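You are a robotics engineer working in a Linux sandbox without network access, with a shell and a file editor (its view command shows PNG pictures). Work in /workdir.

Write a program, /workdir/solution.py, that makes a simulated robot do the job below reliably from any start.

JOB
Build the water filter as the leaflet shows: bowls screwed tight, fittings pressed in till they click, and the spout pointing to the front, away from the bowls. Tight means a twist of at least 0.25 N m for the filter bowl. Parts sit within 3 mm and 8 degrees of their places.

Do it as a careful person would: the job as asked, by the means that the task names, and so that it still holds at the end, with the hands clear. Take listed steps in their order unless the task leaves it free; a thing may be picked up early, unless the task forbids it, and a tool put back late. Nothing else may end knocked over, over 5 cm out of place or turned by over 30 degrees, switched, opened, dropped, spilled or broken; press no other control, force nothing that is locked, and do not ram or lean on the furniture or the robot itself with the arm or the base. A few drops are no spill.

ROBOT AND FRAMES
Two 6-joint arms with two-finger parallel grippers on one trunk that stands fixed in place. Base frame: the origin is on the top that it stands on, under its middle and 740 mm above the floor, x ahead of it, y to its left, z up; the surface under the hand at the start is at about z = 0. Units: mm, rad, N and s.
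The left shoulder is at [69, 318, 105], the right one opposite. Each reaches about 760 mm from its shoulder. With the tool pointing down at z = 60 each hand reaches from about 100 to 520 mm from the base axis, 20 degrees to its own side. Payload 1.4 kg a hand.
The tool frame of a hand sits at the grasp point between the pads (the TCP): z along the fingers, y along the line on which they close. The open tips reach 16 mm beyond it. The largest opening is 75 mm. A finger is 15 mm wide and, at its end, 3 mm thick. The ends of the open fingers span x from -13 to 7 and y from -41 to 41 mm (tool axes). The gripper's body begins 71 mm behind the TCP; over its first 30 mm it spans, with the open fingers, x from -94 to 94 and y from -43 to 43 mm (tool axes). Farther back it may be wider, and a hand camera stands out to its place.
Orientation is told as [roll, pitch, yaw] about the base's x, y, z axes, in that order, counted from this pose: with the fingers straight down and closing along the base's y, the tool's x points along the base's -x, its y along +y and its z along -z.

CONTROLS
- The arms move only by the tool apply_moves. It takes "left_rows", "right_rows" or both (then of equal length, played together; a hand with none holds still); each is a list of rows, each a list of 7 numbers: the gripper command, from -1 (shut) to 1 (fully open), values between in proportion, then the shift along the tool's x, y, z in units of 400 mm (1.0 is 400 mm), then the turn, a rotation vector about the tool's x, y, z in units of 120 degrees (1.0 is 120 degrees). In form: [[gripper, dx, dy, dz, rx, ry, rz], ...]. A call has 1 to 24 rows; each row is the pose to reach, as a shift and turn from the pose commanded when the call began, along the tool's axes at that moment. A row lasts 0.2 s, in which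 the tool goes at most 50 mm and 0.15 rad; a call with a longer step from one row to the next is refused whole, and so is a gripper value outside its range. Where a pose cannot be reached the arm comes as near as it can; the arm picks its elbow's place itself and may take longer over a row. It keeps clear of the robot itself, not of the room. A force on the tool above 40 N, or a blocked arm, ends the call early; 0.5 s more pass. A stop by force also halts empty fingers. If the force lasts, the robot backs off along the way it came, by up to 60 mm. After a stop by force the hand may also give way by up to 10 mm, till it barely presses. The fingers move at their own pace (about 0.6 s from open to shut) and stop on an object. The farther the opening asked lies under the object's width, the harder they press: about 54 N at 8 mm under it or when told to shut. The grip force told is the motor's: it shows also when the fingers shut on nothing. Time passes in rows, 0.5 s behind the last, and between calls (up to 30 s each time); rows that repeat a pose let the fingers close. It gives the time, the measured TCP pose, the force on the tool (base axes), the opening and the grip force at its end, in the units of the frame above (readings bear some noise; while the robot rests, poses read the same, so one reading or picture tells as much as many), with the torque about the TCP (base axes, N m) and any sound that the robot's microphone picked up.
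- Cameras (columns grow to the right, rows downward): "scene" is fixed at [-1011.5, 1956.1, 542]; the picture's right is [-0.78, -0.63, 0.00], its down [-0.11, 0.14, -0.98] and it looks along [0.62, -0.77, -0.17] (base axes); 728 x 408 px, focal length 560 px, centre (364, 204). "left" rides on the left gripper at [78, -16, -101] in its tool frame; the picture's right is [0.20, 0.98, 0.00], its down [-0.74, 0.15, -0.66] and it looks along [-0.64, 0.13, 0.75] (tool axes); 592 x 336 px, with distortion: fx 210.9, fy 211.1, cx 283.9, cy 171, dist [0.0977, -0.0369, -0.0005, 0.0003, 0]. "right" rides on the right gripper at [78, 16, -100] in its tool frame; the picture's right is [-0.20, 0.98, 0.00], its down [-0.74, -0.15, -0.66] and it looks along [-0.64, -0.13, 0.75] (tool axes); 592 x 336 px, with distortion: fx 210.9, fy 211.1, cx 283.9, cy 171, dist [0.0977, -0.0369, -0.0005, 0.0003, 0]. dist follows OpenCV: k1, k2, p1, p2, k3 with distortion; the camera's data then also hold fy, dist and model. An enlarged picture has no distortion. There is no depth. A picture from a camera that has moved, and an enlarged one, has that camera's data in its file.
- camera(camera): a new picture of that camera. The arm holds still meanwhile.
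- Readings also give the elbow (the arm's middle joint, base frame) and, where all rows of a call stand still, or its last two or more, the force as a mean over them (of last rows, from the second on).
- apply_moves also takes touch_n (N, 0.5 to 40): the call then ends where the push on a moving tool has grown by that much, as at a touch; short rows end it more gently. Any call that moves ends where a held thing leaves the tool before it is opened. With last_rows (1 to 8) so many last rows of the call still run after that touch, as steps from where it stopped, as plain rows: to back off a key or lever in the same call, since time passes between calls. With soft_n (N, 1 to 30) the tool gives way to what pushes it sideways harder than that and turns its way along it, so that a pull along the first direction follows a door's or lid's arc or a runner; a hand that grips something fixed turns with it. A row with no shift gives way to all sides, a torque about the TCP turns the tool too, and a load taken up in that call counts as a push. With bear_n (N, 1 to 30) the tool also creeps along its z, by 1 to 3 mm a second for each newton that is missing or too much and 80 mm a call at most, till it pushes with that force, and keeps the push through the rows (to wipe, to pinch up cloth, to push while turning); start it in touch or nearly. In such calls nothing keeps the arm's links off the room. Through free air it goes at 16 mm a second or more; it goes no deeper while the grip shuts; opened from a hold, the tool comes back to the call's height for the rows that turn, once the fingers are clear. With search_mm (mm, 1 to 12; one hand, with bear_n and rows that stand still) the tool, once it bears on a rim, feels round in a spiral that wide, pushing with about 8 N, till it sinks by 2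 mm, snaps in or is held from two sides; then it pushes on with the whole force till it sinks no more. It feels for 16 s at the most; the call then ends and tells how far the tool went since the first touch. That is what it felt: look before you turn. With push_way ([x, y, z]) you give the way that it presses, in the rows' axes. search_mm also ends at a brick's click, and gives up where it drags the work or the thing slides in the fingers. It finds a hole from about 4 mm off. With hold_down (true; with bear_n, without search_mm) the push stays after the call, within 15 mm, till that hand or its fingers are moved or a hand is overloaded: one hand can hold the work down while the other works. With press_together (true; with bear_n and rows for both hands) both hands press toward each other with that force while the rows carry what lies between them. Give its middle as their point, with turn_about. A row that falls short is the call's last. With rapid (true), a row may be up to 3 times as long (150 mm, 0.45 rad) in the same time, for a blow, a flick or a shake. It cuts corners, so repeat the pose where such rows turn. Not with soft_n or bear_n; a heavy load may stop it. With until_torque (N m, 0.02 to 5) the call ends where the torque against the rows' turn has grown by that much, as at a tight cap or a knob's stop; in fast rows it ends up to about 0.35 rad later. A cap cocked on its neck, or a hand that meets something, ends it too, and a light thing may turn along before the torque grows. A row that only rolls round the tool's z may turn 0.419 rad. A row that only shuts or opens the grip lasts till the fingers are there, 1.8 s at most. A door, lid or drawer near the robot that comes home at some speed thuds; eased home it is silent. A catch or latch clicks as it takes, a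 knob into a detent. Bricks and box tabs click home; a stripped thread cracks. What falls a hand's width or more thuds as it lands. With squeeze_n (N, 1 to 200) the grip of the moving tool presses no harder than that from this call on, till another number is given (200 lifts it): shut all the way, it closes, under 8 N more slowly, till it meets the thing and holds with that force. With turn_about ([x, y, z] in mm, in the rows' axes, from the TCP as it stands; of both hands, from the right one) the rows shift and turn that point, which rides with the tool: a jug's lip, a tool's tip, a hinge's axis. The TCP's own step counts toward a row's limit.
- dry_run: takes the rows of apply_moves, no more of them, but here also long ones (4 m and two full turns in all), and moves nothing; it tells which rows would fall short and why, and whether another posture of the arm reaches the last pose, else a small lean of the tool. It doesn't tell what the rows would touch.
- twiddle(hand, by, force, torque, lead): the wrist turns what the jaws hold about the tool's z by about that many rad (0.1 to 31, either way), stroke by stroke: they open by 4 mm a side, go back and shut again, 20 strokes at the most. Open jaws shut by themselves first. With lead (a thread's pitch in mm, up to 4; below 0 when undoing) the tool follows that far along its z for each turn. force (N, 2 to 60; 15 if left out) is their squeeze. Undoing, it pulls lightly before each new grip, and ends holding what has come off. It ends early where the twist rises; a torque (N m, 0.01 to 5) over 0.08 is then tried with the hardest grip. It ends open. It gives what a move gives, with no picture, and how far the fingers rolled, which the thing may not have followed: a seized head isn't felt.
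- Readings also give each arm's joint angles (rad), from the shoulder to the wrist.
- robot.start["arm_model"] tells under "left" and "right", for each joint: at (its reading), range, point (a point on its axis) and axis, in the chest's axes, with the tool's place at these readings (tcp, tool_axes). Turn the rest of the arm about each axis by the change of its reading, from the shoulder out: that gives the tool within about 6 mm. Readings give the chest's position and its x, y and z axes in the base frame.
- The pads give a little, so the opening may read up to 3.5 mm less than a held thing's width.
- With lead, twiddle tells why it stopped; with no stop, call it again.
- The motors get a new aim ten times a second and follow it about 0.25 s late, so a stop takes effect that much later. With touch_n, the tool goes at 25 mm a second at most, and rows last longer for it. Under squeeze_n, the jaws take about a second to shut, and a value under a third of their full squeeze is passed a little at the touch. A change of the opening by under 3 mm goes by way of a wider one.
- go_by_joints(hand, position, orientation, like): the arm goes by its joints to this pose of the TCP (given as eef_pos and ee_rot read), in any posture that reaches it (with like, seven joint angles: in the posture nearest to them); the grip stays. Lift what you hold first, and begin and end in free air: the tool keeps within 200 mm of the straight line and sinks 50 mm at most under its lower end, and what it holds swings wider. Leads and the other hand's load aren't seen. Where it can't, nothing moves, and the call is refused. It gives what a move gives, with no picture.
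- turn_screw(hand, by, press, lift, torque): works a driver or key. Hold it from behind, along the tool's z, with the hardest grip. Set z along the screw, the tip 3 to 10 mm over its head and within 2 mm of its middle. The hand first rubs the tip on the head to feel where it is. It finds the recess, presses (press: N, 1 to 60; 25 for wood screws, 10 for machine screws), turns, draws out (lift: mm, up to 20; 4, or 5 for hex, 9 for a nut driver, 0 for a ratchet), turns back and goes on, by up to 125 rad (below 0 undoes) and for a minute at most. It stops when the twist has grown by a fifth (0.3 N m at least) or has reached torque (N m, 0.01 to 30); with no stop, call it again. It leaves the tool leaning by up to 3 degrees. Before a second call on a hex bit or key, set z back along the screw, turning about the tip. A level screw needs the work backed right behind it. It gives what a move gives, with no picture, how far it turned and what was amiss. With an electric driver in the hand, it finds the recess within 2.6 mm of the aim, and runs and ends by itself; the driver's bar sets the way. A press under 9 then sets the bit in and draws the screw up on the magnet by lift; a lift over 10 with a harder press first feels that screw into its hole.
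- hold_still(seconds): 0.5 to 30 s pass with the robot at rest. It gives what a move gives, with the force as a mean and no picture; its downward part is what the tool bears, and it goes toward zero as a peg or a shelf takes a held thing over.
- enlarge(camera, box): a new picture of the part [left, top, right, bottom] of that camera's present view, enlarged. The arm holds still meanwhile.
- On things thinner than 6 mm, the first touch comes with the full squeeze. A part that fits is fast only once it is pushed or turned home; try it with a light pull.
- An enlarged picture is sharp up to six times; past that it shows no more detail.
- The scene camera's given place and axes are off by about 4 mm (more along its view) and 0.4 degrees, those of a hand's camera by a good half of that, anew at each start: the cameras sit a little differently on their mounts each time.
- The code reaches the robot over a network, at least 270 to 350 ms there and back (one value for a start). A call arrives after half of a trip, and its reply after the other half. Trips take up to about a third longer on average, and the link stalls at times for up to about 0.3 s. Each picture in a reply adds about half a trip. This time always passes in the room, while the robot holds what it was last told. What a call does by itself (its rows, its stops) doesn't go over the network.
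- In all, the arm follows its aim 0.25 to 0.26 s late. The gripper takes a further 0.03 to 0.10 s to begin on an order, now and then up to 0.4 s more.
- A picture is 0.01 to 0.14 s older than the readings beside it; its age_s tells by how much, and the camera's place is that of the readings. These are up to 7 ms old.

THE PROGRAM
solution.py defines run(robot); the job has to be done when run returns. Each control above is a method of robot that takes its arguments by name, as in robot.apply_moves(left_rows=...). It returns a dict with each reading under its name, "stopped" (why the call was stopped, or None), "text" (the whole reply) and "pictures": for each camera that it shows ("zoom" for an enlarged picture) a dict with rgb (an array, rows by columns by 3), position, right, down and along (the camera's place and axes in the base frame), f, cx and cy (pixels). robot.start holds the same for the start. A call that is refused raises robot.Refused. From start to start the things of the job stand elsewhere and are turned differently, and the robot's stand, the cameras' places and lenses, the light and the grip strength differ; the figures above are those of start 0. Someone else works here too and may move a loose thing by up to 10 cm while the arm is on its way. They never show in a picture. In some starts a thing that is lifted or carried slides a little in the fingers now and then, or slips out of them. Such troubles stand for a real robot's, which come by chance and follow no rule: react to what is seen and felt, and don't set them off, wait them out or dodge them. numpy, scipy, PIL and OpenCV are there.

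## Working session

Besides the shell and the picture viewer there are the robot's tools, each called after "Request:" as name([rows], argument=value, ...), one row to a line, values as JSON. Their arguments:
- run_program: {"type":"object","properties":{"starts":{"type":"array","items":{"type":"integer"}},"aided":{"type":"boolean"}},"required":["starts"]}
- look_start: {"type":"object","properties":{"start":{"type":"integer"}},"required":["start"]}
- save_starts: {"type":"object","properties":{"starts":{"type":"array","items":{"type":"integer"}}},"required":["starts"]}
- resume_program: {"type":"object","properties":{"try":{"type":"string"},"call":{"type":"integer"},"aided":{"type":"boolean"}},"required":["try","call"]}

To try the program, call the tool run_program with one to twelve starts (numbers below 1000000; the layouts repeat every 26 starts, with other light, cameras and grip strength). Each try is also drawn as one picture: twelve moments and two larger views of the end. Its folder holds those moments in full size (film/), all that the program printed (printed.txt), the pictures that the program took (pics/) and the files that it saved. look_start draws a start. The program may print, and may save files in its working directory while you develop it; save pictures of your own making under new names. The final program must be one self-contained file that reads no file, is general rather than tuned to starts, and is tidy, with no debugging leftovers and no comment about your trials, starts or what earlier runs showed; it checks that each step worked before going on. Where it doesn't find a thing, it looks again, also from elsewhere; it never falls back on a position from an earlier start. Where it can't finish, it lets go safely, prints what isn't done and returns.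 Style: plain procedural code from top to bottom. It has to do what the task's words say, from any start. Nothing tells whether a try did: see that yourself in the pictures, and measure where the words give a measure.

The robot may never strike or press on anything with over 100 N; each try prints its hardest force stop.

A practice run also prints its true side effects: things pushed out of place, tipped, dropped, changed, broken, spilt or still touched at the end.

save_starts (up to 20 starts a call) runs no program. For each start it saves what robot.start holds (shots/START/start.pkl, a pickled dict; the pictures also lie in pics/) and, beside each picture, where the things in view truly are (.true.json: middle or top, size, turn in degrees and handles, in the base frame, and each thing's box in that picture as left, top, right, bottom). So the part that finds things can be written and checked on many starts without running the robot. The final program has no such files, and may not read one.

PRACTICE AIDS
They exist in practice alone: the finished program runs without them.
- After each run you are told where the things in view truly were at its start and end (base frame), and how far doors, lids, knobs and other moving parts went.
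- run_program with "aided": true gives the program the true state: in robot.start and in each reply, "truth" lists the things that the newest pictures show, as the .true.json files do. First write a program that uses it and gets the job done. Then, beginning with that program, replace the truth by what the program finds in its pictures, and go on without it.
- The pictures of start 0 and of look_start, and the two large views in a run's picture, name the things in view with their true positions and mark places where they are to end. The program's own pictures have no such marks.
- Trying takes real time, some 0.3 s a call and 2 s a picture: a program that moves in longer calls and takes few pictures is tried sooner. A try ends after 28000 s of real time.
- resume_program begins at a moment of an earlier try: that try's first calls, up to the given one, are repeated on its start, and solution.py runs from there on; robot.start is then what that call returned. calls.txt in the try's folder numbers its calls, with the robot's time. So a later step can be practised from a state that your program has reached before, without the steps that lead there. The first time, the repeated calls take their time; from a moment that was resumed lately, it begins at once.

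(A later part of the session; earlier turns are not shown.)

```bash
cd /workdir && ls && wc -l src/*.py dev/*.py && cat build.sh && cat src/a_head.py src/b_shapes.py
```

```text
D.py
build.sh
cal1.py
cal2.py
cal3.py
cal4.py
dev
exp1.py
exp2.py
exp3.py
exp4.py
exp5.py
kin0.py
lib0.py
montage.py
pics
rect.py
rep.py
runs
shots
solution.py
src
start0
survey.py
t.py
t10.py
t11.py
t12.py
t13.py
t14.py
t15.py
t16.py
t17.py
t18.py
t19.py
t2.py
t20.py
t21.py
t3.py
t4.py
t5.py
t6.py
t7.py
t8.py
t9.py
tmp
tr.sh
trace.txt
vis0.py
vw.py
    85 src/a_head.py
    73 src/b_shapes.py
    96 src/c_arm.py
   158 src/d_clear.py
   197 src/e_move.py
   196 src/f_see.py
   196 src/g_survey.py
   274 src/h_find.py
   174 src/i_plan.py
   250 src/j_work.py
    74 src/k_screw.py
   206 src/z_run.py
    28 dev/close.py
    85 dev/common.py
    34 dev/m1.py
    10 dev/m2.py
    34 dev/m3.py
     6 dev/m4.py
    12 dev/survey.py
   112 dev/trace.py
  2300 total
#!/bin/bash
cd /workdir; cat src/*.py "$@" > solution.py; python3 -c "import solution"
"""Builds the water filter as its leaflet shows.

Order: nipple and knobs, seal rings, cartridges, bowls, spout. The arms first calibrate themselves on
the filter base, whose shape is known. All places are then measured with the hand cameras, by fitting
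the outlines of the parts to the pictures. Units: mm, rad, N. Poses are 4 x 4 matrices.
"""
import itertools

import cv2
import numpy as np
from scipy import ndimage
from scipy.sparse.csgraph import dijkstra
from scipy.spatial import KDTree
from scipy.spatial.transform import Rotation

DEG = np.pi / 180
SIDE = {"left": 1, "right": -1}
ARMS = {}
WORLD = {}
RANDOM = np.random.default_rng(0)


class Trouble(Exception):
    """A step didn't work."""


# ---------------------------------------------------------------- poses

def pose(turn=np.eye(3), place=(0, 0, 0)):
    turn, place = np.asarray(turn, float), np.asarray(place, float)
    out = np.zeros(np.broadcast_shapes(turn.shape[:-2], place.shape[:-1]) + (4, 4))
    out[..., :3, :3], out[..., :3, 3], out[..., 3, 3] = turn, place, 1
    return out


def shift(x, y, z):
    return pose(place=np.stack(np.broadcast_arrays(x, y, z), -1))


def about(axis, angle):
    """Turn about the x, y or z axis (0, 1, 2)."""
    i, j = (axis + 1) % 3, (axis + 2) % 3
    out = np.zeros(np.shape(angle) + (4, 4)) + np.eye(4)
    out[..., i, i] = out[..., j, j] = np.cos(angle)
    out[..., j, i], out[..., i, j] = np.sin(angle), -np.sin(angle)
    return out


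def inv(frame):
    return np.linalg.inv(frame)


def place(frame, points):
    return np.asarray(points) @ np.swapaxes(frame[..., :3, :3], -1, -2) + (
        frame[..., None, :3, 3] if frame.ndim > 2 else frame[:3, 3])


def from_six(six):
    return pose(cv2.Rodrigues(np.array(six[3:], float))[0], six[:3])


def to_six(frame):
    return np.r_[frame[:3, 3], Rotation.from_matrix(frame[:3, :3]).as_rotvec()]


def unit(vector):
    return vector / np.linalg.norm(vector, axis=-1, keepdims=True)


def frame_along(start, end):
    """A frame at start whose z points to end."""
    z = unit(np.subtract(end, start, dtype=float))
    x = unit(np.cross(np.eye(3)[np.abs(z).argmin()], z))
    return pose(np.stack([x, np.cross(z, x), z], 1), start)


def spin_of(frame):
    """A pose's turn about z."""
    return np.arctan2(frame[1, 0] - frame[0, 1], frame[0, 0] + frame[1, 1])


def on_table(frame):
    return shift(*frame[:2, 3], 0) @ about(2, spin_of(frame))


# ---------------------------------------------------------------- shapes
# A shape is a list of (lathe, pose). A lathe is a turned body about z: its outer and inner profile as
# (radius, height), and the circles that show as edges in a picture.

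def lathe(outer, inner=(), circles=None):
    return {"outer": np.array(outer, float), "inner": np.array(inner, float),
            "circles": list(outer) + list(inner) if circles is None else circles}


def tube(points, radius):
    return [(lathe([(radius, 0), (radius, np.linalg.norm(np.subtract(b, a)))], circles=[]), frame_along(a, b))
            for a, b in zip(points, points[1:])]


def moved(frame, shape):
    return [(body, frame @ at) for body, at in shape]


STEM = [(3.6, 0), (5, 1.5), (5, 12)]
BEND = np.arange(0, 91, 30) * DEG
HOOK = ([(0, 0, 44.5)] + [(0, -22 + 22 * np.cos(a), 103 + 22 * np.sin(a)) for a in BEND]
        + [(0, -38.4 - 12.8 * np.sin(a), 112.2 + 12.8 * np.cos(a)) for a in BEND] + [(0, -51.2, 98)])
SHAPES = {
    "knob": [(lathe(STEM + [(12, 12.01), (12.85, 12.85), (13.1, 31), (11, 33)],
                    circles=[(3.6, 0), (12.85, 12.85), (13.1, 31), (11, 33)]), pose())],
    "nipple": [(lathe(STEM + [(10.4, 12.01), (10.4, 21.25), (8.07, 21.26), (8.07, 42.1), (6.45, 46)],
                      circles=[(3.6, 0), (10.4, 12), (10.4, 21.25), (8.2, 36.65), (8.2, 38.8), (6.45, 46), (4, 46)]),
                pose())],
    "ring": [(lathe([(27.55, 0), (27.55, 4.5)], [(23.75, 0), (23.75, 4.5)]), pose())],
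    "cartridge": [(lathe([(17.9, 0), (17.9, 85)], [(9.7, 0), (7.6, 2), (7.6, 83), (9.7, 85)],
                         [(18, 0), (18, 6.7), (18, 78.3), (18, 85), (7.6, 2), (7.6, 83)]), pose())],
    "bowl": [(lathe([(27.3, 0), (27.3, 11.8)], [(23.6, 0), (23.6, 11.8)]), pose()),
             (lathe([(27, 101.1), (27, 104), (24, 107)]), pose())],
    "spout": [(lathe(STEM + [(13.6, 12.01), (13.6, 36.5), (6, 44.5)], circles=[(13.6, 12), (13.6, 36.5), (6, 44.5)]), pose()),
              (lathe([(6, 0), (6, 0.1)], circles=[(6, 0)]), shift(*HOOK[-1]))] + tube(HOOK, 6),
}
# Cylinders that enclose each kind of part: (start, end, radius).
HULLS = {
    "knob": [((0, 0, 0), (0, 0, 12), 5), ((0, 0, 12), (0, 0, 33), 13)],
    "nipple": [((0, 0, 0), (0, 0, 12), 5), ((0, 0, 12), (0, 0, 21), 10.5), ((0, 0, 21), (0, 0, 46), 8.3)],
    "ring": [((0, 0, 0), (0, 0, 4.5), 27.5)],
    "cartridge": [((0, 0, 0), (0, 0, 85), 18)],
    "bowl": [((0, 0, 0), (0, 0, 107), 27.5)],
    "spout": [((0, 0, 0), (0, 0, 12), 5), ((0, 0, 12), (0, 0, 41), 13.6)]
    + [(HOOK[a], HOOK[b], 6) for a, b in ((0, 2), (2, 4), (4, 6), (6, 9))],
}

# The filter base: x runs from IN to OUT, the ports are on the side of -y, z = 0 is the table.
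DECK, PORT_TOP, HEAD_TOP, PEG_TOP, CARTRIDGE_TOP = 34.2, 47.7, 52.2, 72.0, 137.2
PORTS = [(x, -40) for x in (-132, -44, 44, 132)]
HEADS = [(x, 22) for x in (-88, 0, 88)]
PORT = lathe([(10.8, DECK), (10.8, PORT_TOP)], [(5.15, DECK), (5.15, PORT_TOP - 0.6), (6.2, PORT_TOP)],
             [(10.8, DECK), (10.8, PORT_TOP), (5.15, PORT_TOP - 0.6)])
HEAD = lathe([(23, DECK), (23, 49.4), (20.6, HEAD_TOP), (7, HEAD_TOP + 0.01), (7, 69), (5, PEG_TOP)],
             circles=[(23, DECK), (23, 49.4), (20.6, HEAD_TOP), (7, HEAD_TOP), (5, PEG_TOP)])
BASE = [(PORT, shift(x, y, 0)) for x, y in PORTS] + [(HEAD, shift(x, y, 0)) for x, y in HEADS]

# The parts in the leaflet's order: name, kind, colour, seat on the base.
STEPS = [("hose nipple", "nipple", "orange", shift(*PORTS[0], PORT_TOP - 12)),
         ("blue knob", "knob", "blue", shift(*PORTS[1], PORT_TOP - 12)),
         ("red knob", "knob", "red", shift(*PORTS[2], PORT_TOP - 12))]
STEPS += [(f"seal ring {i + 1}", "ring", "red", shift(*HEADS[i], DECK)) for i in range(3)]
STEPS += [(f"{name} cartridge", "cartridge", colour, shift(*head, HEAD_TOP)) for name, colour, head in
          zip(("sediment", "carbon", "ceramic"), ("white", "black", "orange"), HEADS)]
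STEPS += [(f"bowl {i + 1}", "bowl", "blue", shift(*HEADS[i], DECK + 4.5)) for i in range(3)]
STEPS += [("spout", "spout", "chrome", shift(*PORTS[3], PORT_TOP - 12))]


def assembly():
    """The shape of the base with the parts that are on it so far."""
    return BASE + [piece for part in WORLD["fitted"] for piece in moved(part["seat"], SHAPES[part["kind"]])]
```

```bash
cd /workdir && cat src/c_arm.py src/d_clear.py
```

```text
# ---------------------------------------------------------------- the arms' geometry
# Joint angles: base, shoulder, elbow, wrist pitch, wrist swing, roll; signed alike for both arms.

LOW = np.array([-2.4, -1.535, 0.40, -1.535, -1.535, -2.059])
HIGH = np.array([2.4, 2.059, 3.0, 1.535, 1.535, 2.059])
MIDDLE = np.array([0, 0.5, 1.3, 1.0, 0, 0])
HOME = np.array([0, 0.44, 1.29, 1.42, 0, 0])
STIFFNESS = np.array([80, 80, 80, 10, 10, 10]) * 1000.0
FRICTION = np.array([0.42, 0.25, 0.92, 0.8, 0.62, 0.68]) * DEG
LEAST_MOVE = np.array([0.4, 0.6, 0.6, 0.9, 0.9, 0.9]) * DEG
BASE_PLAY = 0.18 * DEG
DOWN = about(1, np.pi)
FULL_OPENING = 75.0


def links(hand, q):
    """The frame of each joint and, last, of the tool."""
    q = np.moveaxis(np.asarray(q), -1, 0)
    base = shift(60, 300 * SIDE[hand], 105) @ about(2, q[0])
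    shoulder = base @ shift(20, 0, 0) @ about(1, q[1])
    elbow = shoulder @ shift(0, 0, 264) @ about(1, q[2] - np.pi / 2)
    pitch = elbow @ shift(245, 0, 60) @ about(1, q[3] - np.pi / 2)
    swing = pitch @ shift(0, 0, -74) @ about(0, q[4])
    roll = swing @ about(2, q[5])
    return base, shoulder, elbow, pitch, swing, roll, roll @ DOWN @ shift(44, 0, 166.3)


def solve_joints(hand, tool):
    """Joint angles for a tool pose; NaN where the arm is too short."""
    wrist = tool @ shift(-44, 0, -166.3)
    x, y, z = np.moveaxis(wrist[..., :3, 3] - [60, 300 * SIDE[hand], 105], -1, 0)
    heading = np.arctan2(y, x)
    m = about(2, -heading) @ tool @ DOWN
    pitch = np.arctan2(m[..., 0, 2], m[..., 2, 2])
    out, up = np.hypot(x, y) - 20 + 74 * np.sin(pitch), z + 74 * np.cos(pitch)
    forearm = np.hypot(245, 60)
    cosine = (out ** 2 + up ** 2 - 264 ** 2 - forearm ** 2) / (2 * 264 * forearm)
    bend = np.arccos(np.where(np.abs(cosine) <= 1, cosine, np.nan))
    shoulder = np.arctan2(out, up) - np.arctan2(forearm * np.sin(bend), 264 + forearm * cosine)
    elbow = bend + np.arctan2(60, 245)
    return np.stack([heading, shoulder, elbow, pitch + np.pi - shoulder - elbow,
                     -np.arcsin(np.clip(m[..., 1, 2], -1, 1)), np.arctan2(m[..., 1, 0], m[..., 1, 1])], -1)


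def jacobian(hand, q, point):
    """How a point that rides with the tool moves, and how the tool turns, for each joint."""
    frames = links(hand, q)
    axes = np.array([frame[:3, axis] for frame, axis in zip(frames, (2, 1, 1, 1, 0, 2))])
    return np.vstack([np.cross(axes, [point - frame[:3, 3] for frame in frames[:6]]).T, axes.T])


# The readings are not the truth. Each arm's error is: joint offsets, joint gains, a shift and turn of
# its foot, a shift and turn of its camera. Plans are made in true terms, orders in the readings' terms.
ERROR_SPREAD = np.r_[[2.5 * DEG] * 6, [0.01] * 6, [15] * 3, [0.2 * DEG] * 3, [2.5] * 3, [0.25 * DEG] * 3]


def true_joints(error, read):
    return read + error[:6] + error[6:12] * (read - MIDDLE)


def read_joints(hand, q):
    error = ARMS[hand]["error"]
    return (q - error[:6] + error[6:12] * MIDDLE) / (1 + error[6:12])


def foot(hand):
    return from_six(ARMS[hand]["error"][12:18])


def camera_mount(hand):
    return from_six(ARMS[hand]["error"][18:]) @ ARMS[hand]["mount"]


def tool_at(hand, q):
    return foot(hand) @ links(hand, q)[-1]


def joints_for(hand, tool):
    return solve_joints(hand, inv(foot(hand)) @ tool)


def joints_now(hand):
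    arm = ARMS[hand]
    return true_joints(arm["error"], arm["read"] + arm["play"])


def tool_now(hand):
    return tool_at(hand, joints_now(hand))


def joint_room(hand, q):
    """Distance to the nearest joint limit; negative where the pose is out of reach."""
    read = read_joints(hand, q)
    return np.nan_to_num(np.minimum(read - LOW, HIGH - read).min(-1), nan=-1.0)


# ---------------------------------------------------------------- clearance
# The arm is a set of balls. An obstacle is (pose of its middle, half sizes, round or not, slack); slack
# is credited to things that the fingers are meant to come close to.

def finger_balls():
    balls = []
    for z, back, thickness in ((14.5, -3, 3), (8, -10, 4.5), (0, -18, 6), (-10, -27, 7.5), (-22, -38, 11),
                               (-35, -50, 15), (-48, -76, 19), (-61, -94, 22)):
        r = thickness / 2
        count = int(np.clip((7 - back) / (1.5 * thickness), 2, 5))
        balls += [(x, r, z, r) for x in np.linspace(back + r, 7 - r, count)]
    return np.array(balls)


FINGER = finger_balls()
PALM = np.array([(x, y, -72, 15) for x in (-82, -57, -32, -7) for y in (-26, 0, 26)]
                + [(-44, 0, z, 30) for z in (-105, -135, -165)] + [(-85, 0, -95, 15)])


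def hand_balls(hand, opening):
    side = -SIDE[hand]
    finger = FINGER + [0, opening / 2, 0, 0]
    camera = [(x, side * x / 5, -118 + x / 10, 7) for x in (0, 20, 40, 60)] + [(84, side * 17, -108, 17)]
    return np.vstack([finger, finger * [1, -1, 1, 1], PALM, camera])


def part_balls(kind, frame):
    """Balls that stand for a part: along the axis of thin pieces, round the rims of thick ones."""
    balls = []
    for start, end, radius in HULLS[kind]:
        length = np.linalg.norm(np.subtract(end, start))
        r = min(radius, length / 2, 8)
        turns = np.arange(0, 360, 45) * DEG if radius > 1.5 * r else [0]
        wide = radius - r if radius > 1.5 * r else 0
        points = [(wide * np.cos(a), wide * np.sin(a), z) for a in turns
                  for z in np.linspace(r, length - r, int(length / (3 * r + wide)) + 1 + (length > 2 * r))]
        balls += [(*p, r if wide else radius) for p in place(frame @ frame_along(start, end), points)]
    return np.array(balls)


def rod(start, end, radius, slack=0):
    half = np.linalg.norm(np.subtract(end, start)) / 2
    return frame_along(start, end) @ shift(0, 0, half), (radius, radius, half), True, slack


def block(frame, half, slack=0):
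    return frame, half, False, slack


def part_rods(kind, frame, slack=0):
    return [rod(place(frame, a), place(frame, b), radius, slack) for a, b, radius in HULLS[kind]]


def distances(points, obstacle):
    frame, half, is_round, slack = obstacle
    local = np.abs((points - frame[:3, 3]) @ frame[:3, :3])
    if is_round:
        a, b = np.hypot(local[..., 0], local[..., 1]) - half[0], local[..., 2] - half[2]
        return np.hypot(np.maximum(a, 0), np.maximum(b, 0)) + np.minimum(np.maximum(a, b), 0) + slack
    over = local - half
    return np.linalg.norm(np.maximum(over, 0), axis=-1) + np.minimum(over.max(-1), 0) + slack


def feet_obstacles():
    """The mast and both arms' feet."""
    out = [rod((0, 0, 0), (0, 0, 48), 52), rod((0, 0, 0), (0, 0, 100), 42), rod((0, 0, 90), (-165, 0, 570), 22)]
    for y in (-300, 300):
        out += [block(shift(60, y, 0), (38, 102, 8)), rod((60, y, 0), (60, y, 80), 42)]
    return out


def other_hand(hand):
    return "left" if hand == "right" else "right"


def parked(hand):
    return np.array([0.9 * SIDE[hand], -0.2, 1.3, 1.0, 0, 0])


def robot_obstacles(hand, posture=joints_now):
    """The robot's own parts that an arm can hit, the other arm among them."""
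    other = other_hand(hand)
    frames = [foot(other) @ frame for frame in links(other, posture(other))]
    shoulder, elbow, pitch, swing, tool = (frames[i] for i in (1, 2, 3, 4, 6))
    return feet_obstacles() + [rod(place(shoulder, (0, 0, -40)), place(shoulder, (0, 0, 305)), 55),
                               rod(place(elbow, (-30, 0, 50)), place(pitch, (0, 0, 0)), 55),
                               rod(place(pitch, (0, 0, 40)), place(swing, (0, 0, -40)), 85),
                               block(tool @ shift(0, 0, -75), (105, 65, 95))]


def base_obstacles(slack=0):
    base = WORLD["base"]
    if base is None:
        return []
    out = [block(base, (155, 60, DECK), slack)]
    for spots, top, radius in ((PORTS, PORT_TOP, 11), (HEADS, HEAD_TOP, 23), (HEADS, PEG_TOP, 7)):
        out += [rod(place(base, (x, y, 0)), place(base, (x, y, top)), radius, slack / 2) for x, y in spots]
    for part in WORLD["fitted"]:
        out += part_rods(part["kind"], base @ part["seat"], slack / 2 if part["kind"] == "ring" else 0)
    return out


def thing_obstacles(skip=None, slack=0):
    """All that stands on the table. With slack, the hand may come close to low and flat things."""
    out = [block(shift(300, 0, -500), (3000, 3000, 500), slack)] + base_obstacles(slack)
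    out += [block(frame, half, slack if half[2] < 20 else 0) for frame, half, _, _ in WORLD["fixtures"]]
    return out + [piece for part in WORLD["loose"] if part is not skip for piece in part_rods(part["kind"], part["pose"])]


# The controller keeps these balls of the hand out of capsules round the robot's body, by its own readings.
GUARDED_FINGER = np.array([(0, 2.5, 9, 8), (-3, 5.5, -34, 14), (-3, 12.5, -60, 14), (-38, 12.5, -62, 16), (-78, 13.5, -58, 15)])
GUARDED_PALM = np.array([(-44, 0, z, 30) for z in (-91, -120, -150, -177)] + [(84, -17, -110, 16)])
BODY = [((0, 0, 10), (0, 0, 33), 50), ((0, 0, 0), (0, 0, 79), 34), ((0, 0, 90), (-173, 0, 565), 22),
        ((60, 225, 40), (60, 375, 40), 38), ((60, -225, 40), (60, -375, 40), 38)]


def body_room(hand, q, opening):
    """For each posture, how far the hand is from where the controller would halt it."""
    base, shoulder, _, _, swing, _, tool = links(hand, read_joints(hand, q))
    finger = GUARDED_FINGER + [0, opening / 2, 0, 0]
    balls = np.vstack([finger, finger * [1, -1, 1, 1], GUARDED_PALM * [1, SIDE[hand], 1, 1]])
    points = np.concatenate([place(tool, balls[:, :3]), place(swing, [(77, 0, 0)])], 1)
    least = np.inf
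    for frame, start, end, radius in [(pose(), *capsule) for capsule in BODY] + [
            (base, (0, 0, 0), (0, 0, -38), 50), (shoulder, (0, 0, -4), (0, 0, 43), 48),
            (shoulder, (0, 0, 0), (-19, 0, 263), 40)]:
        local, axis = place(inv(frame), points) - start, np.subtract(end, start)
        along = np.clip(local @ axis / (axis @ axis), 0, 1)[..., None] * axis
        least = np.minimum(least, np.linalg.norm(local - along, axis=-1) - radius)
    return (least - np.r_[balls[:, 3], 29]).min(1)


def clearance(hand, q, opening, obstacles, load=None, limit=40.0):
    """For each posture, the least distance of the arm and its load to the obstacles and to itself."""
    q = np.atleast_2d(q)
    _, shoulder, elbow, pitch, swing, _, tool = (foot(hand) @ frame for frame in links(hand, q))
    balls = hand_balls(hand, opening)
    balls = balls if load is None else np.vstack([balls, load])
    near = place(tool, balls[:, :3])
    local = place(inv(shoulder), near)
    own = np.linalg.norm(local - np.clip(local, [0, 0, 0], [0, 0, 264]), axis=-1) - 42 - balls[:, 3]
    least = np.minimum(np.minimum(own.min(1), body_room(hand, q, opening) - 3), limit)
    points = np.concatenate([near, place(swing, [(55, 0, 0)]), place(pitch, [(0, 0, 0), (45, 0, -35)]),
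                             place(elbow, [(x, 0, 55) for x in (0, 60, 120, 180)]),
                             place(shoulder, [(0, 0, z) for z in (140, 200, 264)])], 1)
    radii = np.r_[balls[:, 3], 36, 42, 30, [38] * 4, 38, 42, 45]
    low, high = (points - radii[:, None]).min((0, 1)), (points + radii[:, None]).max((0, 1))
    for obstacle in obstacles:
        frame, half = obstacle[:2]
        reach = np.abs(frame[:3, :3]) @ half + limit
        close = (np.abs(points - frame[:3, 3]) < reach + radii[:, None]).all(-1) if (
            (frame[:3, 3] + reach > low) & (frame[:3, 3] - reach < high)).all() else None
        if close is not None and close.any():
            rows, columns = np.nonzero(close)
            np.minimum.at(least, rows, distances(points[close], obstacle) - radii[columns])
    return least
```

```bash
cd /workdir && cat src/e_move.py src/f_see.py
```

```text
# ---------------------------------------------------------------- moving

def take_readings(reply):
    for hand, arm in ARMS.items():
        turn = Rotation.from_euler("xyz", reply[f"{hand}_ee_rot"]).as_matrix()
        read = solve_joints(hand, pose(turn @ DOWN[:3, :3], reply[f"{hand}_eef_pos"]))
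        if np.isnan(read).any():
            angles, side = np.delete(reply[f"{hand}_joint angles"], 2), SIDE[hand]
            read = (angles - [0, 0, 0, 0, np.pi / 2, 0]) * [-side, 1, 1, 1, side, side]
        arm["play"][0] = np.clip(arm["play"][0] - (read - arm.get("read", read))[0], -BASE_PLAY, BASE_PLAY)
        arm.update(read=read, width=reply[f"{hand}_width"], force=np.array(reply[f"{hand}_force"]),
                   moment=np.array(reply[f"{hand}_moment"]))
    for line in reply["text"].splitlines():
        if line.startswith("heard") and ("snap" in line or "pop" in line):
            WORLD["clicked"] = line.rfind("snap") > line.rfind("pop")


def steps_needed(poses, step, turn):
    change = inv(poses[:-1]) @ poses[1:]
    turns = np.arccos(np.clip((np.trace(change[:, :3, :3], axis1=1, axis2=2) - 1) / 2, -1, 1))
    return np.maximum(np.linalg.norm(change[:, :3, 3], axis=1) / step, turns / turn)


def send(hand, orders, rest=2, **options):
    """Plays a list of motor aims, then stands still for some rows. If the call ends early, gives the reason."""
    arm = ARMS[hand]
    aims = [arm["order"]]
    for order in np.clip(orders, LOW - [0, 0, 0.1, 0, 0, 0], HIGH):
        between = np.linspace(aims[-1], order, 9)
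        count = int(8 * steps_needed(links(hand, between)[-1], 46, 0.128).max()) + 1
        aims += list(np.linspace(aims[-1], order, count + 1)[1:])
    aims = aims[1:] + [aims[-1]] * rest
    for first in range(0, len(aims), 24):
        batch = np.array(aims[first:first + 24])
        changes = inv(links(hand, arm["order"])[-1]) @ links(hand, batch)[-1]
        rows = [[arm["grip"], *(to_six(change) / np.repeat([400, 120 * DEG], 3)).tolist()] for change in changes]
        reply = WORLD["robot"].apply_moves(**{f"{hand}_rows": rows}, **options)
        take_readings(reply)
        arm["order"] = batch[-1]
        reason = reply["stopped"] or next((line for line in reply["text"].splitlines() if "out of reach" in line), None)
        if reason:
            arm["order"], arm["lost"], ARMS[other_hand(hand)]["lost"] = arm["read"].copy(), True, True
            return reason
    return None


def renew_order(hand):
    """Rows count from the last order, which a stop or a release leaves in doubt: gives it in absolute terms."""
    arm = ARMS[hand]
    tool = links(hand, arm["order"])[-1]
    turn = Rotation.from_matrix((tool @ DOWN)[:3, :3]).as_euler("xyz")
    if arm["lost"]:
        try:
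            reply = WORLD["robot"].go_by_joints(hand=hand, position=tool[:3, 3].tolist(), orientation=turn.tolist())
        except WORLD["robot"].Refused:
            return
        take_readings(reply)
        arm["lost"] = bool(reply["stopped"])


def friction(hand, q):
    """How far each joint trails its motor's aim. At the shoulder that grows with the arm's reach."""
    shoulder, _, wrist = links(hand, q)[1:4]
    return FRICTION + [0, 0.0031 * DEG * np.linalg.norm((wrist - shoulder)[:2, 3]), 0, 0, 0, 0]


def follow(hand, path, push=0, rest=2, learn=0.8, **options):
    """Moves through true joint angles. Each motor is led by its friction, by its last seen sag, and by
    the deflection that a wanted push (joint torques) needs. In free air it learns the sag anew."""
    arm, last, orders = ARMS[hand], joints_now(hand), []
    for q in path:
        going = np.abs(q - last) > 0.04 * DEG
        arm["way"] = np.where(going, np.sign(q - last), 0.5 * arm["way"])
        lead = arm["way"] * friction(hand, q)
        play = np.r_[BASE_PLAY * arm["way"][0] if going[0] else -arm["play"][0], np.zeros(5)]
        orders.append(read_joints(hand, q) + play + lead + arm["sag"] + push / STIFFNESS)
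        last = np.where(going, q, last)
    reason = send(hand, orders, rest, **options)
    if learn and not reason and np.abs(arm["order"] - arm["read"] - lead).max() > 5 * DEG:
        reason, arm["lost"] = "it lags far behind", True
        send(hand, [arm["read"]])
    if reason:
        WORLD["shunned"] += [] if options else [(hand, path[-1])]
        raise Trouble(f"the {hand} arm ended short of its goal: {reason}")
    if learn:
        sag = np.clip(arm["order"] - arm["read"] - lead, -1.5 * DEG, 1.5 * DEG)
        arm["sag"] = arm["sag"] + going * learn * (sag - arm["sag"])


def miss(hand, goal, tip):
    """How far a point of the tool's frame is from where the goal pose would put it."""
    return place(goal, tip) - place(tool_now(hand), tip)


def settle(hand, goal, back, within, tip=(0, 0, 8), tries=6):
    """Works the tool onto a pose in free air. The joints stick in small moves, so it comes from the same
    way back each time, till it is within the tolerances along the room's axes."""
    arm, q = ARMS[hand], reachable(hand, goal)
    away = reachable(hand, pose(place=back) @ goal) - q
    away = np.where(away < 0, -1, 1) * np.maximum(np.abs(away), LEAST_MOVE)
    for turn in range(tries):
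        if np.linalg.norm(miss(hand, goal, tip) / within) < 1 + 0.15 * turn:
            return
        follow(hand, q + np.outer([1, 1.1, 0.6, 0.25, 0], away), learn=0.6 if turn else 0.9)
        arm["play"][0] = -BASE_PLAY * arm["way"][0]


def reachable(hand, tools):
    q = joints_for(hand, tools)
    if np.min(joint_room(hand, q)) < -0.02:
        raise Trouble(f"a pose is out of the {hand} arm's reach")
    return q


def straight(start, end, step=12.0):
    six = to_six(inv(start) @ end)
    count = int(max(np.linalg.norm(six[:3]) / step, np.linalg.norm(six[3:]) / (step / 200))) + 1
    return np.array([start @ from_six(six * k / count) for k in range(1, count + 1)])


def glide(hand, goal, step=12.0, **options):
    follow(hand, reachable(hand, straight(tool_now(hand), goal, step)), **options)


def set_opening(hand, opening):
    """Shuts or opens the fingers. Before they open, the arm stops pressing on what they hold."""
    arm = ARMS[hand]
    if opening:
        send(hand, [arm["read"] + arm["sag"]], rest=0)
        arm["lost"] = True
    arm["grip"] = float(np.clip(2 * opening / FULL_OPENING - 1, -1, 1))
    if send(hand, [arm["order"]], rest=3):
        send(hand, [arm["order"]], rest=3)


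def load_balls(hand):
    held = ARMS[hand]["held"]
    return None if held is None else part_balls(held["kind"], held["in_hand"])


def travel(hand, goal, opening=None):
    """Goes to true joint angles by a way that keeps clear of everything known."""
    renew_order(hand)
    arm, start, load = ARMS[hand], joints_now(hand), load_balls(hand)
    wide = max(arm["width"], opening or 0)
    obstacles = thing_obstacles() + robot_obstacles(hand)
    ends = np.array([start, goal])
    at_ends = clearance(hand, ends, wide, obstacles, load)
    end_points = tool_at(hand, ends)[:, :3, 3]
    lifts = shift(0, 0, np.array([20, 45, 80, 130]))[:, None] @ tool_at(hand, ends)
    raised = ends[RANDOM.integers(2, size=90)] + RANDOM.normal(size=(90, 6)) * [0.15, 0.3, 0.25, 0.3, 0.2, 0.3]
    raised += RANDOM.random((90, 1)) * [0, -0.6, -0.1, -0.3, 0, 0]
    upright = np.array([(q[0], -0.2, 1.3, 1.0, 0, q[5]) for q in ends])
    nodes = np.vstack([ends, joints_for(hand, lifts).reshape(-1, 6), upright, raised])
    nodes = nodes[np.r_[True, True, joint_room(hand, nodes[2:]) > 0.02]]

    def is_clear(q, margin):
        away = np.linalg.norm(tool_at(hand, q)[:, None, :3, 3] - end_points, axis=-1)
        needed = np.minimum(margin, (np.minimum(at_ends, margin) - 3 + 0.12 * away).min(1))
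        return clearance(hand, q, wide, obstacles, load) >= needed

    for margin in (28, 15, 7):
        free = nodes[np.r_[True, True, is_clear(nodes[2:], margin)]]
        cost = np.linalg.norm((free[:, None] - free) * [450, 400, 350, 240, 170, 100], axis=-1) + 25
        checked = set()
        for _ in range(150):
            length, before = dijkstra(cost, indices=1, return_predecessors=True)
            if not np.isfinite(length[0]):
                break
            route = [0]
            while route[-1] != 1:
                route.append(before[route[-1]])
            legs = list(zip(route, route[1:]))
            for a, b in (leg for leg in legs if leg not in checked):
                if not is_clear(np.linspace(free[a], free[b], int(cost[a, b] / 12) + 2), margin).all():
                    cost[a, b] = cost[b, a] = np.inf
                    break
                checked.add((a, b))
            else:
                if opening is not None:
                    arm["grip"] = 2 * opening / FULL_OPENING - 1
                for a, b in legs:
                    fine = np.linspace(free[a], free[b], 21)
                    count = int(20 * steps_needed(links(hand, fine)[-1], 40, 0.12).max()) + 1
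                    eased = np.r_[np.arange(1, count) / count, 1 - 0.4 / count, 1]
                    follow(hand, free[a] + eased[:, None] * (free[b] - free[a]), rest=3 if b == 1 else 0, learn=0.8 * (b == 1))
                renew_order(hand)
                return
    raise Trouble(f"no clear way for the {hand} arm")


def park(hand):
    """Raises an arm out of the other's way."""
    if np.abs(joints_now(hand) - parked(hand)).max() > 0.15:
        travel(hand, parked(hand))


# ---------------------------------------------------------------- pictures

def camera_pose(picture):
    u, _, v = np.linalg.svd(np.stack([picture["right"], picture["down"], picture["along"]], 1))
    return pose(u @ v, picture["position"])


def lens(picture, squared):
    k = picture.get("dist", (0, 0))
    squared = np.minimum(squared, 3.2)
    return 1 + k[0] * squared + k[1] * squared ** 2


def to_pixels(view, points):
    """Points in the camera's frame to columns and rows."""
    flat = points[..., :2] / np.maximum(points[..., 2:], 1e-3)
    flat = flat * lens(view, (flat ** 2).sum(-1, keepdims=True))
    return flat * [view["f"], view.get("fy", view["f"])] + [view["cx"] - 0.5, view["cy"] - 0.5]


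def to_rays(view, pixels):
    bent = (pixels - [view["cx"] - 0.5, view["cy"] - 0.5]) / [view["f"], view.get("fy", view["f"])]
    flat = bent
    for _ in range(10):
        flat = bent / lens(view, (flat ** 2).sum(-1, keepdims=True))
    return unit(np.concatenate([flat, np.ones_like(flat[..., :1])], -1))


def pick(image, pixels, outside=0):
    """The image's values at any array of pixel places."""
    flat = np.clip(pixels.reshape(-1, 2), -9, 9999).astype(np.float32)
    padded = np.pad(flat, ((0, 512 - len(flat) % 512), (0, 0))).reshape(-1, 512, 2)
    values = cv2.remap(image, padded, None, cv2.INTER_LINEAR, borderValue=(outside,) * 4)
    return values.reshape(-1, *image.shape[2:])[:len(flat)].reshape(pixels.shape[:-1] + image.shape[2:])


def view_camera(view):
    """The true pose of the camera that took a picture, by the present calibration."""
    hand = view["hand"]
    return tool_at(hand, true_joints(ARMS[hand]["error"], view["read"])) @ camera_mount(hand)


def open_pixels(view, hand, opening, shape):
    """1 where the hand's own fingers and palm don't hide the room."""
    mask = np.ones(shape, np.float32)
    outline = np.array([(7, 3, 16), (-3, 3, 16), (7, 8, -10), (-27, 8, -10), (7, 23, -60), (-52, 16, -38)])
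    finger = np.vstack([outline, outline * [1, 0, 1]]) + [0, opening / 2, 0]
    palm = np.array(list(itertools.product((-95, 7), (-62, 62), (-58, -72))))
    for points in (finger, finger * [1, -1, 1], palm):
        pixels = to_pixels(view, place(inv(camera_mount(hand)), points))
        cv2.fillConvexPoly(mask, cv2.convexHull(np.clip(pixels, -9999, 9999).astype(np.int32)), 0)
    return cv2.erode(mask, np.ones((2 * int(view["f"] / 130) + 1,) * 2))


def take_view(hand, points=None):
    """A picture from a hand's camera; with points (base frame), one enlarged around them."""
    arm, robot = ARMS[hand], WORLD["robot"]
    if points is None:
        picture = robot.camera(camera=hand)["pictures"][hand]
    else:
        pixels = to_pixels(arm["lens"], place(inv(tool_now(hand) @ camera_mount(hand)), points))
        size = np.array(arm["lens"]["rgb"].shape[1::-1])
        low, high = np.clip(pixels.min(0) - 14, 0, size), np.clip(pixels.max(0) + 14, 0, size)
        half = size * np.clip(((high - low) / size).max(), 0.25, 1) / 2
        middle = np.clip((low + high) / 2, half, size - half)
        box = [int(round(value)) for value in np.r_[middle - half, middle + half]]
        picture = robot.enlarge(camera=hand, box=box)["pictures"]["zoom"]
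    read = solve_joints(hand, camera_pose(picture) @ inv(arm["mount"]))
    view = dict(picture, hand=hand, opening=arm["width"],
                read=(arm["read"] if np.isnan(read).any() else read) + arm["play"])
    return prepare(view)


def prepare(view):
    """Adds to a picture its unhidden part, a smoothed copy (64 steps a level), and the table's grey in that."""
    rgb = view["smooth"] = cv2.GaussianBlur(view["rgb"].astype(np.uint16) * 64 + 128, (7, 7), 0.7)
    view["open"] = open_pixels(view, view["hand"], view["opening"], rgb.shape[:2])
    pale = (view["open"] > 0) & (rgb.min(2) > 0.72 * rgb.max(2)) & (rgb[..., 1] < 1.1 * rgb[..., ::2].max(2))
    view["grey"] = np.float32(np.median(rgb[pale], 0) if pale.sum() > 500 else [9000] * 3)
    return view


def tone_of(smooth):
    """The tones in which edges are sought: colour counts twice as much as brightness."""
    return np.log(smooth + np.float32(1472)) @ np.float32(1.2 * np.eye(3) - 0.2)


# ---------------------------------------------------------------- fitting outlines

def is_inside(body, points):
    r, z, outer, inner = np.hypot(points[..., 0], points[..., 1]), points[..., 2], body["outer"], body["inner"]
    inside = (z > outer[0, 1] + 0.2) & (z < outer[-1, 1] - 0.2) & (r < np.interp(z, outer[:, 1], outer[:, 0]) - 0.2)
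    return inside & (r > np.interp(z, inner[:, 1], inner[:, 0]) + 0.2) if len(inner) else inside


def lathe_edges(body, eye, step):
    """Points and directions of a lathe's circles, and of its sides as seen from the eye."""
    points, directions = [np.zeros((0, 3))], [np.zeros((0, 3))]
    for r, z in body["circles"]:
        a = np.linspace(0, 2 * np.pi, int(np.clip(2 * np.pi * r / step, 8, 100)), endpoint=False)
        points.append(np.stack([r * np.cos(a), r * np.sin(a), 0 * a + z], 1))
        directions.append(np.stack([-np.sin(a), np.cos(a), 0 * a], 1))
    for (r0, z0), (r1, z1) in zip(body["outer"], body["outer"][1:]):
        cosine = (r0 + (r1 - r0) / (z1 - z0) * (eye[2] - z0)) / np.hypot(eye[0], eye[1])
        if z1 - z0 >= 4 and abs(cosine) < 1:
            count = int(np.clip((z1 - z0) / step, 2, 60))
            for a in np.arctan2(eye[1], eye[0]) + np.array([1, -1]) * np.arccos(cosine):
                start, end = (np.array([r * np.cos(a), r * np.sin(a), z]) for r, z in ((r0, z0), (r1, z1)))
                points.append(start + (np.arange(count)[:, None] + 0.5) / count * (end - start))
                directions.append(np.tile(unit(end - start), (count, 1)))
    return np.vstack(points), np.vstack(directions)


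def outline(shape, eye, focal):
    """The edges of a shape that it doesn't hide itself, about four pixels apart, in the shape's frame."""
    points, directions = [], []
    for body, at in shape:
        local = place(inv(at), eye)
        p, d = lathe_edges(body, local, max(1.0, 4 * np.linalg.norm(local) / focal))
        points.append(place(at, p))
        directions.append(d @ at[:3, :3].T)
    points, directions = np.vstack(points), np.vstack(directions)
    rays = points[:, None] + unit(eye - points)[:, None] * np.r_[0.7, 1.5:15:1.5, 15:120:5][:, None]
    shown = np.ones(len(points), bool)
    for body, at in shape:
        shown &= ~is_inside(body, place(inv(at), rays)).any(1)
    return points[shown], directions[shown]


def in_sight(points, eye, obstacles):
    rays = points[:, None] + (eye - points)[:, None] * np.linspace(0.02, 0.9, 28)[:, None]
    shown = np.ones(len(points), bool)
    for obstacle in obstacles:
        shown &= distances(rays, obstacle).min(1) > 0
    return shown


def find_edges(view, pixels, normals, spread):
    """Along each normal, the offset of the best edge near the pixel, and how distinct it is (0 to 1)."""
    reach = int(2.5 * spread) + 3
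    steps = np.arange(-reach, reach + 0.1, 0.5)
    lines = pixels[:, None] + normals[:, None] * steps[:, None]
    along = (normals[:, ::-1] * [1, -1])[:, None]
    lines = np.clip(np.array([lines - along, lines, lines + along]), 0, np.array(view["open"].shape[::-1]) - 1)
    tones = tone_of(pick(view["smooth"], lines)).mean(0)
    slope = np.linalg.norm(tones[:, 2:] - tones[:, :-2], axis=2)
    inner, steps = slope[:, 1:-1], steps[2:-2]
    distinct = np.where((inner >= slope[:, :-2]) & (inner > slope[:, 2:]), inner ** 2 / (inner ** 2 + 0.04 ** 2), 0)
    best = (distinct * np.sqrt(inner) * np.exp(-0.5 * (steps / spread) ** 2)).argmax(1)
    a, b, c = (slope[np.arange(len(best)), best + k] for k in range(3))
    between = np.clip(0.25 * (a - c) / np.minimum(a - 2 * b + c, -1e-6), -0.25, 0.25)
    return steps[best] + between, distinct[np.arange(len(best)), best]


def fit(views, shape, guess, doubt, search=3.0, hiders=()):
    """Moves a shape from its guessed pose till its edges lie on the pictures' edges. The doubt is the guess's
    spread along and about its own axes, search the distance in mm over which an edge is sought.
    Gives the pose, the share of edges found, their number, and the weight of the measurement."""
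    cameras = [view_camera(view) for view in views]
    six, prior, samples = np.zeros(6), np.diag(1 / np.square(doubt)), []
    for turn, share in enumerate((1, 0.8, 0.6, 0.45, 0.3, 0.15, 0, 0)):
        frame = guess @ from_six(six)
        if turn % 4 == 0:
            samples = []
            for view, camera in zip(views, cameras):
                points, directions = outline(shape, place(inv(frame), camera[:3, 3]), view["f"])
                seen = pick(view["open"], to_pixels(view, place(inv(camera) @ frame, points))) > 0.99
                seen[seen] = in_sight(place(frame, points[seen]), camera[:3, 3], hiders)
                if seen.sum() >= 6:
                    samples.append((view, inv(camera), points[seen], directions[seen]))
            if not samples:
                return {"pose": guess, "score": 0.0, "count": 0, "weight": np.zeros((6, 6))}
        rows = []
        for view, to_camera, points, directions in samples:
            local = place(to_camera @ frame, points)
            pixels = to_pixels(view, local)
            normals = unit(to_pixels(view, place(to_camera @ frame, points + 0.1 * directions)) - pixels + 1e-9)
            normals = normals[:, ::-1] * [1, -1]
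            scale = view["f"] / np.linalg.norm(local, axis=1).mean()
            least = max(1.0, 0.35 * scale)
            spread = least + share * max(search * scale - least, 0)
            offsets, distinct = find_edges(view, pixels, normals, spread)
            pulls = np.stack([((to_pixels(view, place(to_camera @ frame, points + 0.01 * e)) - pixels) * normals).sum(1)
                              for e in np.eye(3)], 1) / 0.01
            rows.append(np.c_[np.c_[pulls, np.cross(points, pulls), offsets] / spread, distinct])
        slopes, offsets, distinct = (np.vstack(rows)[:, k] for k in (slice(6), 6, 7))
        change = np.zeros(6)
        for _ in range(4):
            weights = distinct / (1 + 4 * (offsets - slopes @ change) ** 2)
            weight = slopes.T @ (slopes * weights[:, None])
            change = np.linalg.solve(weight + prior, slopes.T @ (weights * offsets) - prior @ six)
        six = to_six(from_six(six) @ from_six(change))
    found = distinct * (np.abs(offsets - slopes @ change) < 0.8)
    return {"pose": guess @ from_six(six), "score": found.mean(), "count": len(found), "weight": weight}
```

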